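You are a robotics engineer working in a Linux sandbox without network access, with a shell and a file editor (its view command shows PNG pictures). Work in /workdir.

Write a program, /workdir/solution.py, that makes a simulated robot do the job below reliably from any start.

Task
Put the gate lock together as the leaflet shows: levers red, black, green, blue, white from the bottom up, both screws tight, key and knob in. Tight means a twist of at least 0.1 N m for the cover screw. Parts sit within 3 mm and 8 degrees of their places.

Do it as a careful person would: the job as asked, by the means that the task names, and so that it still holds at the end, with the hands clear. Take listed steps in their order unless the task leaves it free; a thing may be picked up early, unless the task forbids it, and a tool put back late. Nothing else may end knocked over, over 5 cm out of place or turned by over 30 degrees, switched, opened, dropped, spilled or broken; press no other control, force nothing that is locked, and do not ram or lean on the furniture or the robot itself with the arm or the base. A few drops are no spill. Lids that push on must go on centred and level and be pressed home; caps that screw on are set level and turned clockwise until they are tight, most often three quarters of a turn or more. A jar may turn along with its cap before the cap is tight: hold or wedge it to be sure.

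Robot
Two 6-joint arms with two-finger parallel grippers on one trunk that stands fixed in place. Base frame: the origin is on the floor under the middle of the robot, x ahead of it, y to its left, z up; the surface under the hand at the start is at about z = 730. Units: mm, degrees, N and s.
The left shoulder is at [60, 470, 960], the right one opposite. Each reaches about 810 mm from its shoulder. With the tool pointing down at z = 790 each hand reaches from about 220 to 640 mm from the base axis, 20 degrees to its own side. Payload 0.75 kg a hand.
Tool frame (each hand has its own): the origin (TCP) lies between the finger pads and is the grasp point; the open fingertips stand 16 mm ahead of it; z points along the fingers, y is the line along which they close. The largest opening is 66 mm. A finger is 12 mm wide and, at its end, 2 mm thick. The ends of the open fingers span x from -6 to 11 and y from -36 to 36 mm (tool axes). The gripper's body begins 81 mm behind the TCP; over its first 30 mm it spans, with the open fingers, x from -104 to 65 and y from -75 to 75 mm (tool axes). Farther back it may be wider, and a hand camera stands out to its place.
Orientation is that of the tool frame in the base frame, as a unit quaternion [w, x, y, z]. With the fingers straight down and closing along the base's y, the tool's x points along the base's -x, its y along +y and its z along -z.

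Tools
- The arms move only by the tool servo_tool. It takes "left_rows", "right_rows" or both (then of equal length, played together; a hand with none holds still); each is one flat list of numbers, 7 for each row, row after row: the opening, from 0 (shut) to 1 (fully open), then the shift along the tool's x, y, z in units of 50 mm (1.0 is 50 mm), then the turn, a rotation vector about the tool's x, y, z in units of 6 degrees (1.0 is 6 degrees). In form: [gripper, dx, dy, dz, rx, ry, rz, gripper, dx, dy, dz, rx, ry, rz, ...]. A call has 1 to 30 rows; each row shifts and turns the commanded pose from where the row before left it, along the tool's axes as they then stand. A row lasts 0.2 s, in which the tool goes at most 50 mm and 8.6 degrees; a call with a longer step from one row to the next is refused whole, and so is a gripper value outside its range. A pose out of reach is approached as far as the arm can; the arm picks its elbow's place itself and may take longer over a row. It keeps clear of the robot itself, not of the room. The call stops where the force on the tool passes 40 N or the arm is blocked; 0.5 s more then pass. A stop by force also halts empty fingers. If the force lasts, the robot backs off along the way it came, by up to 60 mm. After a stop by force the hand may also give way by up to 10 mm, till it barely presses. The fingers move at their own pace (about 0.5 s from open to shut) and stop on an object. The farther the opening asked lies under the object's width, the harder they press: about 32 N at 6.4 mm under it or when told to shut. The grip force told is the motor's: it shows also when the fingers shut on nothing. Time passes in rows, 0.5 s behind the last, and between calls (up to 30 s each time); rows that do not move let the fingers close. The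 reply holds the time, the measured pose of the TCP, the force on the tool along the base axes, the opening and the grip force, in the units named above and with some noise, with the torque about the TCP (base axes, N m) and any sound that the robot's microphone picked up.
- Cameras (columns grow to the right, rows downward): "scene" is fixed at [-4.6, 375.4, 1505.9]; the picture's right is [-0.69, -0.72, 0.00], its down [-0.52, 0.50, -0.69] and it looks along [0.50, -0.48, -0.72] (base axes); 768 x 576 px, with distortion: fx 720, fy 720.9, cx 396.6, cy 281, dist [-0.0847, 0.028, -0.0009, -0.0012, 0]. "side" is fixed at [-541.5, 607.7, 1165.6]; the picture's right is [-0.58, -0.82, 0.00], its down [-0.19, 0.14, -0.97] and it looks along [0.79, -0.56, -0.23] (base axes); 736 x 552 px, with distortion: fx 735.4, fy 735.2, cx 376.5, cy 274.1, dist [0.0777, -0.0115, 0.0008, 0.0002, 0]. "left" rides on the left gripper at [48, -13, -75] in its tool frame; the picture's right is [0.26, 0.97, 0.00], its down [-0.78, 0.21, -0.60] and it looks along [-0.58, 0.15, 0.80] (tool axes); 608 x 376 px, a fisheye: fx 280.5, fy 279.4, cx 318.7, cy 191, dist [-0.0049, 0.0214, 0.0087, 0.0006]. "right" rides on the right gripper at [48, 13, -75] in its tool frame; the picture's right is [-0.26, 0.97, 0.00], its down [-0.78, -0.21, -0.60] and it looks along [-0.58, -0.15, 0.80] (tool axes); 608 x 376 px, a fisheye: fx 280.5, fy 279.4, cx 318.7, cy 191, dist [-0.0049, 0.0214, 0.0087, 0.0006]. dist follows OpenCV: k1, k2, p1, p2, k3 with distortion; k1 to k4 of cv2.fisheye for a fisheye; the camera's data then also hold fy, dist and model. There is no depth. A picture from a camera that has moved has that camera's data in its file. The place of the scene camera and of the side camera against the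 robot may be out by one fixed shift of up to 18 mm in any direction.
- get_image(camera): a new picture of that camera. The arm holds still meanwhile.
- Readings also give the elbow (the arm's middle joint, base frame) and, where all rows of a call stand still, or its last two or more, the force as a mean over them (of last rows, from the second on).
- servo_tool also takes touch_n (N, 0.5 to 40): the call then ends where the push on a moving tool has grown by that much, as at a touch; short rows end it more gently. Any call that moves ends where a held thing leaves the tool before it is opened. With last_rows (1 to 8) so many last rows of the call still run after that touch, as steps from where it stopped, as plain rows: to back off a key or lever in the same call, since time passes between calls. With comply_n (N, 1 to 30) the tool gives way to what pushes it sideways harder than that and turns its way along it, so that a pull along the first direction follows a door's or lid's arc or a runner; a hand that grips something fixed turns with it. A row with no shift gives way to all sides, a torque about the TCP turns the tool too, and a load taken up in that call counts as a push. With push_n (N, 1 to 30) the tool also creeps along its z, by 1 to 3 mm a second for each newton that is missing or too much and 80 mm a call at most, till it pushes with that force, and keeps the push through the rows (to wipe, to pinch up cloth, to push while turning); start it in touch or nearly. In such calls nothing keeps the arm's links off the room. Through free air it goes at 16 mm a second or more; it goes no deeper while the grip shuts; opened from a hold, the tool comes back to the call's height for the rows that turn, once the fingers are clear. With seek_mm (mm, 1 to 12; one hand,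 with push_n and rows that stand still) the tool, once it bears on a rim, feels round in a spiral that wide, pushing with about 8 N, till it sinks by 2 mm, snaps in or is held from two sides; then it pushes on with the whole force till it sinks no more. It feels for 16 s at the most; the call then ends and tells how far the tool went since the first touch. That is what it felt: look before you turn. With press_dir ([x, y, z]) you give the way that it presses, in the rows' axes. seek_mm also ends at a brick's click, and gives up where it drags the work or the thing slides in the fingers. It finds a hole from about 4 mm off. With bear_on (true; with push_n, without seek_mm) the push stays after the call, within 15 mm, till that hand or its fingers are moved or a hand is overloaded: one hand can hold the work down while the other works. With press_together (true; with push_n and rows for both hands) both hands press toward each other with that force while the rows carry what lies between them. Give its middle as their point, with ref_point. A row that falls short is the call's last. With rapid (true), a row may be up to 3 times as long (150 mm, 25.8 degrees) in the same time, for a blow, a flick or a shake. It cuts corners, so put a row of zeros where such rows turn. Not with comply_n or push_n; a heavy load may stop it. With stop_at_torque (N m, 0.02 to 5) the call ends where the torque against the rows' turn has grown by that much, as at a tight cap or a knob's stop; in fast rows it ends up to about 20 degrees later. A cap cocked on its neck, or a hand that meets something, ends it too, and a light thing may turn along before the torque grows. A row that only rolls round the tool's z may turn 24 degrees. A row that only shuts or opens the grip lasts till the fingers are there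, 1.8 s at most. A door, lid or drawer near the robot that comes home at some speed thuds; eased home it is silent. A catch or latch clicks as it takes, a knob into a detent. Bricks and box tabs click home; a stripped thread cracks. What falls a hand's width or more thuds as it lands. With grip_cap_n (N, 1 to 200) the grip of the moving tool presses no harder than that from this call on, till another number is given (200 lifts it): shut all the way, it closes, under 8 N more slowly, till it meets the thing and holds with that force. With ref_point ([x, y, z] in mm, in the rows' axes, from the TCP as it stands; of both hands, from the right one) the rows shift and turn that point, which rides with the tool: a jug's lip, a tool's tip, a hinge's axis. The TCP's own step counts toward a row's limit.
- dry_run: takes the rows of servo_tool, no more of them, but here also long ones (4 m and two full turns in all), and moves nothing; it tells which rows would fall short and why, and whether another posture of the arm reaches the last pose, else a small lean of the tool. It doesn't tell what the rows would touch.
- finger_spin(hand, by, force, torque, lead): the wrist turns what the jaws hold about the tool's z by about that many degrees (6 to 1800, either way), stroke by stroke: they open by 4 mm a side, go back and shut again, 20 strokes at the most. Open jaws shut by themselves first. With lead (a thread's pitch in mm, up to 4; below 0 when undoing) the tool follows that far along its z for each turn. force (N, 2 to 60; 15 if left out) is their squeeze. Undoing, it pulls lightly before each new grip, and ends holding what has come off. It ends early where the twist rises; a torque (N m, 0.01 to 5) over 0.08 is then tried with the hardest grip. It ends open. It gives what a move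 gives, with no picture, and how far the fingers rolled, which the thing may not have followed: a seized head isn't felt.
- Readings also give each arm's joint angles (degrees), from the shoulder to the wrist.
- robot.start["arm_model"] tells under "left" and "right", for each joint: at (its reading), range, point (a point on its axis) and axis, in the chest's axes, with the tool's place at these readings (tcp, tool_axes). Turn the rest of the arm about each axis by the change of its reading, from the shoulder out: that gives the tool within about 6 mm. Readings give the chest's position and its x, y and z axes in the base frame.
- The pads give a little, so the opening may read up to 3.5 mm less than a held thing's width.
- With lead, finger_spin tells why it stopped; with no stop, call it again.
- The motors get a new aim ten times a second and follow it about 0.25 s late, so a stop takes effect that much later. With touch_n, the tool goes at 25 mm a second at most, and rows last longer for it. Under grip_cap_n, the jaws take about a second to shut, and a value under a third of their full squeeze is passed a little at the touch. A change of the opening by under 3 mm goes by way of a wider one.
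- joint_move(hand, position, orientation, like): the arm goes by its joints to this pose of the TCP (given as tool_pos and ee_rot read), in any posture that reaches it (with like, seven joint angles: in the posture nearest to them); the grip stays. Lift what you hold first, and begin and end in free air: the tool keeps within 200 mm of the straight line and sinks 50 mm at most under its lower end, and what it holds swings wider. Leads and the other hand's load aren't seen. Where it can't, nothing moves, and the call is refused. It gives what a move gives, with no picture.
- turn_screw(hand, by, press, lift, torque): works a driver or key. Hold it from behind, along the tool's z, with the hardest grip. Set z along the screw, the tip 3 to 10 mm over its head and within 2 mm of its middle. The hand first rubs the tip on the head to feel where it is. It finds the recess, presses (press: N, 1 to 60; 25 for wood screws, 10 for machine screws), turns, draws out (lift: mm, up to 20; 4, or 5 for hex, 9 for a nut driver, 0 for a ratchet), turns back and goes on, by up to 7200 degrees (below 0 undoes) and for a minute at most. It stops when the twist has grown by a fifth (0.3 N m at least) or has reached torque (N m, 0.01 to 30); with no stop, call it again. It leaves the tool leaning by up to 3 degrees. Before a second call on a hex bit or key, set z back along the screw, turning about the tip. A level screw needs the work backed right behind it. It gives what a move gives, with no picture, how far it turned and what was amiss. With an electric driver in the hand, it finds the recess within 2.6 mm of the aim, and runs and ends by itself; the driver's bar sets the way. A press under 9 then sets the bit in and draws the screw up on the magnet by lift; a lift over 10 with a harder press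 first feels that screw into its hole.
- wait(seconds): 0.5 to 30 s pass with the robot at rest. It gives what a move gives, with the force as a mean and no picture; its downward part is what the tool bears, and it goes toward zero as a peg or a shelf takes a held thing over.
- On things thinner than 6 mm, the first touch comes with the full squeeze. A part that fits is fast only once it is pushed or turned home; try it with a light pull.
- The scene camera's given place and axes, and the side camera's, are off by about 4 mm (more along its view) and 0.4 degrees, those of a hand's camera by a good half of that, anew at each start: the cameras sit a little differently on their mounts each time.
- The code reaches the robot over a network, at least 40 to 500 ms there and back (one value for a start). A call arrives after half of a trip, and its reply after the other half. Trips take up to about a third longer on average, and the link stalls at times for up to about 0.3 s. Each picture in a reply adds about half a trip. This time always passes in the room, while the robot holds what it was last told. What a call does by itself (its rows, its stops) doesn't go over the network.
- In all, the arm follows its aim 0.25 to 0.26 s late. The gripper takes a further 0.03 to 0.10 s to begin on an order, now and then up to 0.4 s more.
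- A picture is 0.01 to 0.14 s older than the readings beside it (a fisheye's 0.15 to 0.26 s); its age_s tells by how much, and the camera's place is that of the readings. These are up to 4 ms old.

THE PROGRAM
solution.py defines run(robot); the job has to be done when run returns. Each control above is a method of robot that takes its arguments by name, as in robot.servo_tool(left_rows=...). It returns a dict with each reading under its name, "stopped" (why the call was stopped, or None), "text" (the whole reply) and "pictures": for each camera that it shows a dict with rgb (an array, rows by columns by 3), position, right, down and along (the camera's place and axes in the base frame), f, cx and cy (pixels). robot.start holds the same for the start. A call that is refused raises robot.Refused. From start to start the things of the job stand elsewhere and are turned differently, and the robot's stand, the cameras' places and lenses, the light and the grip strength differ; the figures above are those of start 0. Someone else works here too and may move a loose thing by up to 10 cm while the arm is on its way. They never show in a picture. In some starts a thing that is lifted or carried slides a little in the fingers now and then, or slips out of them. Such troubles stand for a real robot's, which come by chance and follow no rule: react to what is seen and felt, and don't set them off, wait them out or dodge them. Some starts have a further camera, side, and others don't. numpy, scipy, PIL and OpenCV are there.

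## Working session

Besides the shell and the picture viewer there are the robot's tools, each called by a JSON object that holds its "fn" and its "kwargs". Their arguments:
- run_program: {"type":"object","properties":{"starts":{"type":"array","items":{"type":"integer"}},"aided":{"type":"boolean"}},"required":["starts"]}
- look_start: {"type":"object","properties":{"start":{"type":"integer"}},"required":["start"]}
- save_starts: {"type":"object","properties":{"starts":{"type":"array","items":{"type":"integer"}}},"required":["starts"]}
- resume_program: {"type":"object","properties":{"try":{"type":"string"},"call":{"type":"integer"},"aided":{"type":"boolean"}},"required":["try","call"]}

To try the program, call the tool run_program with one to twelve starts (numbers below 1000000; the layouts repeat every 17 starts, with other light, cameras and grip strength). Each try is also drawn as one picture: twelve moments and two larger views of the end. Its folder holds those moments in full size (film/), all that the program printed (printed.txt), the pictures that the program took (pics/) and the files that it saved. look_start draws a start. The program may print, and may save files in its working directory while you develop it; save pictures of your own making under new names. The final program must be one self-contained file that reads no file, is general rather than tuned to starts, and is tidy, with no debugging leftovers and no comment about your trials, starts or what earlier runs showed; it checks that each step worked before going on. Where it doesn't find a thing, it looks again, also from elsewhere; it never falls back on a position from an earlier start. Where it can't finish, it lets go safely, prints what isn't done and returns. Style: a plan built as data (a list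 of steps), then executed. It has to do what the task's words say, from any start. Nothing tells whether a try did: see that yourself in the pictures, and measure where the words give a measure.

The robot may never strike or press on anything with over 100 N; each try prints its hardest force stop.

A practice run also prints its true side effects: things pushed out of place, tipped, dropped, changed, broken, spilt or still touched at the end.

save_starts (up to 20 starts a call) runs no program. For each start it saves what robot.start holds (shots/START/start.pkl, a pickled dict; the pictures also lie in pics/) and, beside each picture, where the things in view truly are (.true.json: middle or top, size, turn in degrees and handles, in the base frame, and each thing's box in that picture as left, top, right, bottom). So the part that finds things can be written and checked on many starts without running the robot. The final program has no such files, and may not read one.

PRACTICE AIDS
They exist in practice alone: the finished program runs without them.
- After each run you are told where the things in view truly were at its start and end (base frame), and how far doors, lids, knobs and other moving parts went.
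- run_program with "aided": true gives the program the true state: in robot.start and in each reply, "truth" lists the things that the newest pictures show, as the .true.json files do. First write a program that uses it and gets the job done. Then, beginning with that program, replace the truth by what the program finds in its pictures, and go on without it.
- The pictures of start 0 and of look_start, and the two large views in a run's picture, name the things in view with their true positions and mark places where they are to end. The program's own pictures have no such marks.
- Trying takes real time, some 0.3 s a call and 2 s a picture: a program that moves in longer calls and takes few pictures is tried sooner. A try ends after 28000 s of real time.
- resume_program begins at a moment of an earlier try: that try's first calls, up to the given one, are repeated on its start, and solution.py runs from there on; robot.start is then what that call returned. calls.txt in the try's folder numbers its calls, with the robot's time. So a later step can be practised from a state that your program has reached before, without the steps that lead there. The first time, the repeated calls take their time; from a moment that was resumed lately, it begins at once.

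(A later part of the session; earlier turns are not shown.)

```bash
cd /workdir; cat src/60_parts.py src/70_scene.py; ls runs/065_start204/pics | tail -45 | tr '\n' ' '; tail -n 60 runs/065_start204/calls.txt | cut -c1-110
```

```text
# ---------------------------------------------------------------- parts and how to hold them

ANY_TURN = tuple(range(0, 360, 15))
LEANS = (-20, -10, 0, 7, 14, 21, 28, 35, 42, 49, 56)
STEEP_LEANS = (21, 35, 45, 54, 63)
CROSS_LEANS = (82, 100, 118)     # from above on a part that has fallen over


@dataclass(eq=False)
class Grasp:
    pose: np.ndarray    # of the tool, in the part's axes
    width: float
    cost: float = 0
    leeway: float = 0   # how much of the usual margins may be given up


def grasps(point, width, azimuths=(0, 180), leans=LEANS, depth=0, floor=0.0, best=5, cost=0):
    """Fingertips at a depth past a point of the part; at azimuth 0 they close along y and lean toward x."""
    x, y, z = point
    return [Grasp(shift(x, y, max(z, floor + 5 * abs(math.sin(math.radians(lean))))) @ turn("z", azimuth)
                  @ turn("y", -lean) @ DOWN @ shift(z=depth) @ inv(FINGERTIP), width,
                  cost + (abs(lean - best) / 25) ** 3)
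            for azimuth in azimuths for lean in leans]


def across(point, roll, width):
    """Grasps with the fingertips at a point, from the side of the part that is up once it has rolled about its x."""
    return [Grasp(shift(*point) @ turn("x", -roll) @ grasp.pose, width, grasp.cost + 10)
            for grasp in grasps((0, 0, 0), width, leans=range(-21, 50, 7))]


@dataclass(eq=False)
class Thing:
    name: str
    shape: Shape
    grasps: list = field(default_factory=list)
    turns: tuple = (0,)             # turns about its z that leave it the same
    rests: tuple = (frame(),)       # how it may stand on the table or on its stand
    wobble: tuple = 0               # how far from such a rest it may be
    nearly_round: bool = False      # its turn shows only from close by
    plainness: float = 1.0          # how well its edges show, against those of other things
    loose: bool = True              # it may be carried, and so it may fall
    flips: bool = False             # it may come to lie upside down
    mass: float = 0.0
    centre: tuple = (0, 0, 0)       # of its mass
    spare_grasps: list = field(default_factory=list)        # for when the hands can't get at it otherwise
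    stand: object = None            # the thing that it may stick in
    holder: object = None           # the arm or the thing that carries it
    local: np.ndarray = None        # its pose on the holder, else in the base frame
    landmark: Landmark = None
    lost_at: np.ndarray = None      # its pose when it was lost
    misses: list = field(default_factory=list)      # the poses where a close look didn't bear it out
    last_look: Picture = None       # the picture in which it was missed
    home: np.ndarray = None         # where it was found
    turned: float = 0               # how far it was screwed in
    fitted: list = field(default_factory=list)      # the parts that were seated in it

    @property
    def pose(self):
        """None while it isn't known."""
        if self.holder is None:
            return self.local
        carrier = self.holder.pose
        return None if carrier is None else carrier @ self.local

    def put(self, pose, holder=None):
        self.holder = holder
        self.local = pose if holder is None else inv(holder.pose) @ pose

    def lose(self):
        if self.pose is not None:
            self.lost_at = self.pose
        self.holder = self.local = self.landmark = None

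    def pieces(self, pose):
        """The corners and the kind of each of its pieces, and of those of the parts in it."""
        return ([(apply(pose, rings.reshape(-1, 3)), kind) for rings, kind in self.shape.pieces]
                + [piece for part in self.fitted for piece in part.pieces(pose @ part.local)])

    def carries(self, other):
        return other is self or isinstance(other.holder, Thing) and self.carries(other.holder)

    def distance(self, a, b):
        return np.linalg.norm((apply(a, self.shape.middle) - apply(b, self.shape.middle))[:2])

    def nearness(self, pose):
        return 1 / (1 + (self.distance(pose, self.lost_at) / 300) ** 2)

    def ruled_out(self, pose):
        return sum(self.distance(pose, miss) < 10 and pose[:3, 2] @ miss[:3, 2] > 0.85 for miss in self.misses) > 1

    def alike(self, a, b):
        """Whether two poses differ by less than a fit can make up for."""
        points = self.shape.corners
        return any(np.abs(apply(a, points) - apply(b @ turn("z", degrees), points)).max() < 8 + self.shape.radius / 8
                   for degrees in self.turns)

    def payload(self, in_hand):
        return self.mass, apply(in_hand, self.centre)


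DRIVER_BY_NECK = [Grasp(turn("x", roll) @ grasp.pose, grasp.width, grasp.cost) for roll in range(0, 360, 30)
                  for grasp in grasps((-16, 0, 0), 24.8, leans=(-20, 0, 20), depth=12, floor=-5, best=0)]
DRIVER_FROM_BEHIND = [Grasp(shift(-68) @ turn("x", roll) @ turn("y", 90), 32) for roll in range(0, 360, 30)]
LEVERS = {"red": (5.9, -2), "black": (1.4, -7), "green": (4.4, -4), "blue": (2.8, -8), "white": (7.3, -3)}


def lock_parts():
    """Everything that is looked for, the most striking first."""
    wall_grasps = [grasp for x in (-40, -20, 20, 40) for y in (-58, 58)
                   for grasp in grasps((x, y, 19), 4, leans=LEANS[:7])]
    lever_grasps = (grasps((12, 0, -1), 30, floor=-0.8)
                    + grasps((9.5, -3, 0), 41.1, (90, 270), LEANS[:-3], floor=-0.8, cost=2))
    driver_grasps = [Grasp(turn("x", roll) @ grasp.pose, 32, grasp.cost + 12 * (roll > 0)) for roll in range(0, 360, 30)
                     for grasp in grasps((-66, 0, 0), 32, leans=range(-35, 36, 7), depth=12, best=0)]
    # The costly grasps are for parts that lie on their sides.
    bolt_grasps = grasps((27.5, 0, 17), 25) + grasps((49.8, 0, 13), 55.2, (90, 270), STEEP_LEANS, best=45, cost=12)
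    latch_grasps = grasps((37, 0, 17), 17.5) + grasps((-68.2, -8, 8), 7.9, (90, 270), STEEP_LEANS, best=45, cost=20)
    screw_grasps = (grasps((0, 0, 21.5), 11, (0,), depth=6, best=10)
                    + grasps((0, 0, 22), 11, (0,), STEEP_LEANS + CROSS_LEANS, depth=2, best=54, cost=12))
    key_grasps = (grasps((0, 0, 68), 5.8, (90, 270), depth=-9, best=15) + grasps((0, 0, 68), 35.7, depth=4, cost=3)
                  + grasps((0, 0, 68), 35.7, leans=STEEP_LEANS + CROSS_LEANS, depth=0.5, best=54, cost=12))
    knob_grasps = (grasps((0, 0, 57), 46, range(0, 90, 15), depth=5, best=28)
                   + grasps((0, 0, 57), 46, range(0, 90, 30), (70, 88), depth=5, best=54, cost=12))
    follower_grasps = (grasps((0, 0, 19), 20.4, ANY_TURN)
                       + grasps((0, 0, 22), 20.4, ANY_TURN, (63, *CROSS_LEANS), depth=4, best=54, cost=18))
    by_the_rim = [Grasp(turn("z", azimuth) @ shift(4.5, 0, 2.3) @ turn("x", slant) @ grasp.pose, 18.4, 4, leeway=1.2)
                  for azimuth, slant in itertools.product(range(0, 15, 3), (-11, 11))
                  for grasp in grasps((0, 0, 0), 18.4, (0,), np.arange(27, 44, 1.5), floor=0.3)]
    lever_on_edge = across((61, 7, 1.8), 90, 3.6) + across((61, -7, 1.8), -90, 3.6)
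    latch_rolled = across((10, 5.6, 8), 180, 7.2) + across((10, 3, 5.6), 90, 11.2) + across((10, 7, 5.6), -90, 11.2)
    on_stand, block = (shift(z=14), frame()), Thing("key block", KEY_BLOCK, turns=(0, 180), loose=False)
    return [
        Thing("case", CASE, wall_grasps, loose=False),
        *(Thing(colour + " lever", lever(colour, *form), lever_grasps, rests=on_stand, flips=True, mass=0.05,
                centre=(25, 0, 2), spare_grasps=lever_on_edge + across((42, -form[0] / 2, 4.4), 180, 30 + form[0]))
          for colour, form in LEVERS.items()),
        Thing("cover", COVER, grasps((-18, 32, 4.5), 32, (210, 30), LEANS[:7], floor=3.4), rests=on_stand,
              wobble=(0, 0, 4, 4, 4, 0), mass=0.45),
        Thing("bolt", BOLT, bolt_grasps, mass=0.33, centre=(35, 0, 10)),
        Thing("latch", LATCH, latch_grasps, flips=True, mass=0.2, centre=(17, 0, 9), spare_grasps=latch_rolled),
        Thing("knob", KNOB, knob_grasps, (0, 90, 180, 270), wobble=(0, 0, 4, 3, 3, 0), nearly_round=True, mass=0.3,
              centre=(0, 0, 55)),
        Thing("screwdriver", DRIVER, driver_grasps, rests=(DRIVER_REST,), wobble=(0, 0, 1, 0, 1, 0), plainness=0.7,
              mass=0.1, centre=(-30, 0, 0)),
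        block,
        Thing("key", KEY, key_grasps, rests=(), wobble=(0, 0, 1, 2, 2, 0), mass=0.05, centre=(0, 0, 40), stand=block),
        Thing("follower", FOLLOWER, follower_grasps, nearly_round=True, mass=0.06, centre=(0, 0, 12)),
        Thing("ring", RING, grasps((0, 0, 4), 18.4, (0,), floor=1.5), ANY_TURN, centre=(0, 0, 4),
              spare_grasps=by_the_rim),
        *(Thing(name, SCREW, screw_grasps, ANY_TURN, plainness=0.6, centre=(0, 0, 15))
          for name in ("first screw", "second screw"))]


@functools.cache
def hand_points(hand, width):
    """Points on the fingers and the gripper's body, for clearances."""
    tip, root = finger_pieces(1)[0][0][::-1]
    outline = [np.r_[ring, (ring + np.roll(ring, 1, 0))[1::2] / 2] for ring in (tip, root)]
    finger = np.concatenate([outline[0] + (outline[1] - outline[0]) * d / 73
                             for d in (0, 3, 6, 9, 12, 16, 20, 25, 31, 38, 48, 60, 73)]) + (0, width / 2, 0)
    rail = itertools.product((-24, 24), range(-75, 76, 15), (-78,))
    camera = [(x, -y * np.sign(SHOULDERS[hand][1]), z) for x, z in ((40, -80), (55, -73), (66, -85)) for y in (0, 13, 26)]
    bracket = [(x, y, z) for x, z in ((-45, -88), (-75, -108), (-112, -98)) for y in range(-26, 27, 13)]
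    wrist = itertools.product((-30, 30), (-30, 0, 30), (-110, -140, -170, -200))
    return np.r_[finger, finger * (1, -1, 1), [*rail, *camera, *bracket, *wrist]]


# ---------------------------------------------------------------- the scene

FOUND = 0.3     # the least share of its edges that must show for a thing to count as found from afar
SEEN = 0.42     # the same from close by
SURE = 0.65     # the same where it isn't quite where it was expected


class Scene:
    """Where everything is, as far as the pictures have shown."""

    def __init__(self, arms):
        self.arms = arms
        self.calibration = Calibration(arms)
        self.things = {thing.name: thing for thing in lock_parts()}
        self.clutter = None

    def solids(self, *but):
        return [(thing.shape, thing.pose) for thing in self.things.values()
                if thing.pose is not None and thing not in but]

    def obstacles(self, *but):
        """The robot's trunk, the clutter, and all but some things and what they carry."""
        left_out = [other for other in self.things.values() for thing in but if thing and thing.carries(other)]
        return self.solids(*left_out) + [(shape, frame()) for shape in (TRUNK, self.clutter) if shape]

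    @staticmethod
    def clearance(points, solids, least):
        """The distance of the points from the solids, where it is less than the least so far."""
        for shape, pose in solids:
            local = apply(inv(pose), points)
            near = local[np.linalg.norm(local - shape.middle, axis=1) < shape.radius + max(least, 0) + 12]
            if len(near):
                least = min(least, shape.distance(near).min())
        return least

    def guess(self, thing, picture, slack):
        """A thing may be off by slack about its middle, and by what the calibration leaves open."""
        pose = thing.pose if thing.landmark is None else level(thing.pose, thing.landmark.pose[2, 3])
        pivot = frame(pose[:3, :3] if pose[2, 2] > 0.9 else None, apply(pose, thing.shape.middle))
        sigma = np.hypot(self.calibration.doubt(picture, pivot), slack)
        return Guess(thing.shape, pose, pivot, sigma, self.solids(thing))

    def best_views(self, thing, pictures):
        """The pictures that show a fair part of a thing, each with the length of its edges."""
        solids = self.solids(thing)
        views = [(picture.outline(thing.shape, thing.pose, solids + picture.fingers())[3].sum(), picture)
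                 for picture in pictures]
        most = max(length for length, _ in views)
        return sorted((view for view in views if view[0] > 0.2 * most), key=lambda view: -view[0])

    def unlikely(self, thing, pose):
        """Whether a close look has ruled a pose out, or a thing of the same size is known to lie there."""
        middle = apply(pose, thing.shape.middle)
        return thing.ruled_out(pose) or any(
            abs(shape.radius / thing.shape.radius - 1) < 0.1
            and np.linalg.norm((apply(place, shape.middle) - middle)[:2]) < shape.radius / 4 + 2
            for shape, place in self.solids(thing))

    def candidates(self, thing, pictures, wanted):
        """Distinct poses worth a closer look: in its stand, and where the colours agree and there is room."""
        top, chosen = TABLE + thing.shape.corners[:, 2].max(), []
        solids = [(shape, pose) for shape, pose in self.solids() if pose[2, 3] < top]
        for agreement, pose in TopView(pictures, self.solids()).proposals(thing):
            if len(chosen) == 10 or chosen and agreement < 0.75 * chosen[0][0]:
                break
            near = [other for _, other in chosen if thing.distance(pose, other) < thing.shape.radius]
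            if (len(near) < 4 and not any(thing.alike(pose, other) for other in near) and wanted(pose)
                    and not self.unlikely(thing, pose)
                    and self.clearance(apply(pose, thing.shape.corners), solids, 0) > -4):
                chosen.append((agreement, pose))
        if thing.stand and thing.stand.pose is not None:
            chosen += [(1, thing.stand.pose @ turn("z", degrees) @ KEY_IN_BLOCK) for degrees in thing.stand.turns]
        return chosen

    def falls(self, thing, pictures):
        """Poses worth a closer look for a thing that may have fallen where it was lost."""
        solids, chosen = self.solids(), []
        for agreement, pose in Tumble(thing, pictures, solids, self.clutter).proposals():
            if (len(chosen) < 6 and sum(thing.alike(pose, other) for _, other in chosen) < 2
                    and not self.unlikely(thing, pose)):
                guess = Guess(thing.shape, pose, pose @ shift(*thing.centre), (2, 2, 2, 3, 3, 3), solids)
                chosen.append((agreement, guess.search(pictures).pose))
        return chosen

    def best_of(self, thing, candidates, pictures, slack):
        """The candidate that its colours and edges bear out best: the share of its edges that show, and its pose."""
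        tried = []
        for agreement, pose in candidates:
            thing.put(pose)
            views = self.best_views(thing, pictures)[:3]
            support = sum(self.guess(thing, picture, slack).search([picture], keep=2).support for _, picture in views)
            tried.append((support / (40 + sum(length for length, _ in views)), agreement, pose))
        thing.put(None)
        return max(tried, key=lambda entry: entry[0] * entry[1], default=(0, 0, None))[::2]

    def find(self, thing, pictures, wanted=lambda pose: True, fallen=False):
        """Look for a lost thing where it may stand and, if it may have fallen, where it may lie."""
        slack = np.hypot((2.5, 2.5, 0.3, 0.3, 0.3, yaw_step(thing.shape) / 3), thing.wobble)
        score, pose = self.best_of(thing, self.candidates(thing, pictures, wanted), pictures, slack)
        if fallen and score < 0.75:
            other_score, other_pose = self.best_of(thing, self.falls(thing, pictures), pictures, slack)
            if (other_score > 0.45 * thing.plainness
                    and other_score * thing.nearness(other_pose) > 0.03 + (score and score * thing.nearness(pose))):
                score, pose, thing.wobble = other_score, other_pose, np.maximum(thing.wobble, (0, 0, 2, 2, 2, 0))
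        if score > FOUND:
            thing.put(pose)
            self.settle(thing, pictures, slack)
            if thing.home is None or thing.distance(thing.home, thing.pose) > 50:
                thing.home = thing.pose
        return score > FOUND

    def find_all(self, pictures):
        """The large things go first, to calibrate the arms; then everything is looked for in the sharper views."""
        for least in (60, 0):
            for thing in self.things.values():
                thing.lose()
            for thing in self.things.values():
                if thing.shape.radius > least:
                    self.find(thing, pictures, lambda pose: abs(pose[2, 3] - TABLE - thing.rests[0][2, 3]) < 1)
        self.clutter = Clutter(pictures, self.solids())

    def settle(self, thing, pictures, slack):
        """Fit a found thing in all pictures; a large one that lies level also calibrates the arms."""
        views, rest = [picture for _, picture in self.best_views(thing, pictures)], thing.pose
        steady = rest[2, 2] > 0.9 and not np.any(thing.wobble)
        if not steady or thing.shape.radius < 30:
            thing.put(self.guess(thing, views[0], slack).search(views[:5]).pose)
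            thing.landmark = Landmark(level(thing.pose, rest[2, 3])) if steady else None
            return
        thing.landmark = Landmark(rest)
        for picture in views:
            fit = self.guess(thing, picture, slack).search([picture])
            if fit.score > 0.5 and fit.support > 100:
                self.calibration.add(picture, thing.landmark, fit)
                self.calibration.solve(1)
                thing.put(thing.landmark.pose)
                for other in pictures:
                    other.update()
        for other in self.things.values():
            if other.landmark is not None and other.holder is None:
                other.put(other.landmark.pose)

    def see(self, thing, picture, slack=(2, 2, 0.6, 0.3, 0.3, 2), support=40):
        """Take a resting thing's pose from a picture, and improve the calibration with it."""
        fit = self.guess(thing, picture, slack).search_twice(picture, (6, 6, 0, 0, 0, 5))
        jumped = thing.distance(fit.pose, thing.pose) > 6
        if fit.score < thing.plainness * (SURE if jumped else SEEN) or fit.support < thing.plainness * support:
            return False
        seen = inv(picture.tool) @ fit.pose
        if thing.landmark is not None and fit.score > SEEN + 0.08:
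            if thing.distance(fit.pose, thing.landmark.pose) > 3:
                thing.landmark = Landmark(level(fit.pose, thing.landmark.pose[2, 3]))
            self.calibration.add(picture, thing.landmark, fit)
            self.calibration.solve(1)
            picture.update()
        thing.put(picture.tool @ seen, thing.holder)
        return True

    def see_held(self, thing, picture):
        """Find how a part lies between the fingers; it may have slid or swung."""
        arm = picture.arm
        sway = np.repeat([1, np.clip(40 / thing.shape.radius, 1, 2.5)], 3)
        for swing in (0, 20, -20, 40, -40, 60, -60):
            pivot = picture.tool @ FINGERTIP @ turn("y", swing)
            fit = Guess(thing.shape, pivot @ inv(FINGERTIP) @ arm.as_gripped, pivot, sway * (1, 0.4, 1, 1, 2, 1),
                        self.solids(thing)).search_twice(picture, (4, 0.3, 4, 2, 10, 2))
            if fit.score > thing.plainness * (SURE - 0.1 if swing else SEEN):
                break
        else:
            return False
        if np.abs(untwist(inv(picture.tool @ arm.as_gripped) @ fit.pose)).max() > 3:
            arm.as_gripped = inv(picture.tool) @ fit.pose
        thing.put(fit.pose, arm)
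        return True

    def see_offered(self, thing, picture):
        """Find a thing that the other hand holds."""
        giver, pivot = thing.holder, thing.pose @ shift(*thing.centre)
        fit = Guess(thing.shape, thing.pose, pivot, (2.5, 2.5, 2.5, 0.3, 1.5, 1.5), finger_shadows(giver.pose, giver.width)
                    ).search_twice(picture, (7, 7, 7, 0, 3, 3))
        if fit.score < thing.plainness * SEEN:
            return False
        thing.put(fit.pose, giver)
        return True

    def see_tip(self, driver, screw, own, side):
        """How far the screwdriver's tip lies from a screw's head, by a picture along it and one from the side."""
        axis, tip, top, rows = driver.pose[:3, 0], apply(driver.pose, DRIVER_TIP), screw.pose @ shift(*SCREW_HEAD), []
        for picture, slack in ((own, 1), (side, 3)):
            sight = unit(tip - picture.eye)
            across = unit(np.cross(axis, sight))
            pose = frame(np.array([axis, across, np.cross(axis, across)]).T, tip)
            shank = Guess(SHANK, pose, pose, (1.5, 1.5 + slack, 0.5, 0.1, 0.1, 0.3 * slack)).search([picture])
            head = Guess(DOME, top, top, (slack, slack, slack, 1, 1, 0.1),
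                         [(DRIVER, shank.pose @ inv(pose) @ driver.pose)]).search([picture])
            if min(shank.score, head.score) < FOUND:
                return None
            miss = (shank.pose - head.pose)[:3, 3]
            rows += [(*normal, normal @ miss) for normal in (across, np.cross(sight, across))]
        rows = np.delete(rows, 1, 0)
        return np.linalg.solve(rows[:, :3], rows[:, 3])

    def see_seated(self, thing, picture, seat):
        """Find how a part lies on its holder, which has just been fitted in this picture."""
        pose = thing.holder.pose @ seat
        fit = Guess(thing.shape, pose, pose @ shift(*thing.shape.middle), (2.5, 1, 0.3, 0.3, 0.3, 2),
                    self.solids(thing)).search_twice(picture, (3, 3, 4, 5, 5, 6), 0.12)
        if fit.score < thing.plainness * SEEN or fit.support < 25:
            return False
        thing.put(fit.pose, thing.holder)
        if thing.nearly_round:
            self.see_turn(thing, picture)
        return True

    def see_turn(self, thing, picture, within=180):
        """Find how a nearly round part is turned about its own axis."""
        within = min(within, 180 // len(thing.turns))
        poses = [thing.pose @ turn("z", degrees) for degrees in sorted(range(-within, within, 9), key=abs)]
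        fits = [Guess(thing.shape.square_parts, pose, pose @ shift(*thing.centre), (0.3, 0.3, 0.3, 0.7, 0.7, 6),
                      self.solids(thing)).refine([picture], reaches=(3, 2, 2)) for pose in poses]
        fits[0].support += 2
        thing.put(max(fits, key=lambda fit: fit.support - 0.2 * fit.length).pose, thing.holder)
        if thing.holder is picture.arm:
            picture.arm.as_gripped = thing.local
942_right.png 944_right.json 944_right.png 947_left.json 947_left.png 949_left.json 949_left.png 951_left.json 951_left.png 954_right.json 954_right.png 956_right.json 956_right.png 958_right.json 958_right.png 960_right.json 960_right.png 962_right.json 962_right.png 967_right.json 967_right.png 969_right.json 969_right.png 971_right.json 971_right.png 973_right.json 973_right.png 978_right.json 978_right.png 980_right.json 980_right.png 982_right.json 982_right.png 984_right.json 984_right.png 989_right.json 989_right.png 991_right.json 991_right.png 993_right.json 993_right.png 997_left.json 997_left.png 999_left.json 999_left.png 935 1605.0 s servo_tool
936 1605.5 s get_image
937 1607.4 s servo_tool
938 1607.9 s get_image
939 1609.6 s servo_tool
940 1610.1 s get_image
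941 1612.5 s servo_tool
942 1613.0 s get_image
943 1614.5 s servo_tool
944 1618.9 s servo_tool
945 1619.4 s get_image
946 1621.7 s servo_tool
947 1622.2 s get_image
948 1624.9 s servo_tool
949 1625.4 s get_image
950 1627.3 s servo_tool
951 1627.8 s get_image
952 1630.1 s servo_tool
953 1630.6 s get_image
954 1663.7 s servo_tool
955 1666.7 s servo_tool
956 1667.2 s get_image
957 1670.3 s servo_tool
958 1670.8 s get_image
959 1672.9 s servo_tool
960 1673.4 s get_image
961 1678.2 s servo_tool
962 1682.2 s servo_tool
963 1682.7 s get_image
964 1685.8 s servo_tool
965 1686.3 s get_image
966 1688.8 s servo_tool
967 1689.3 s get_image
968 1694.2 s servo_tool
969 1694.7 s get_image
970 1697.8 s servo_tool
971 1698.3 s get_image
972 1700.4 s servo_tool
973 1700.9 s get_image
974 1705.6 s servo_tool
975 1708.4 s servo_tool
976 1708.9 s get_image
977 1713.0 s servo_tool
978 1713.5 s get_image
979 1715.6 s servo_tool
980 1716.1 s get_image
981 1719.9 s servo_tool
982 1724.1 s servo_tool
983 1724.7 s get_image
984 1727.1 s servo_tool
985 1727.6 s get_image
986 1732.4 s servo_tool
987 1732.9 s get_image
988 1736.0 s servo_tool
989 1736.5 s get_image
990 1738.6 s servo_tool
991 1739.1 s get_image
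992 1741.1 s servo_tool
993 1741.9 s servo_tool
994 1743.9 s servo_tool
```

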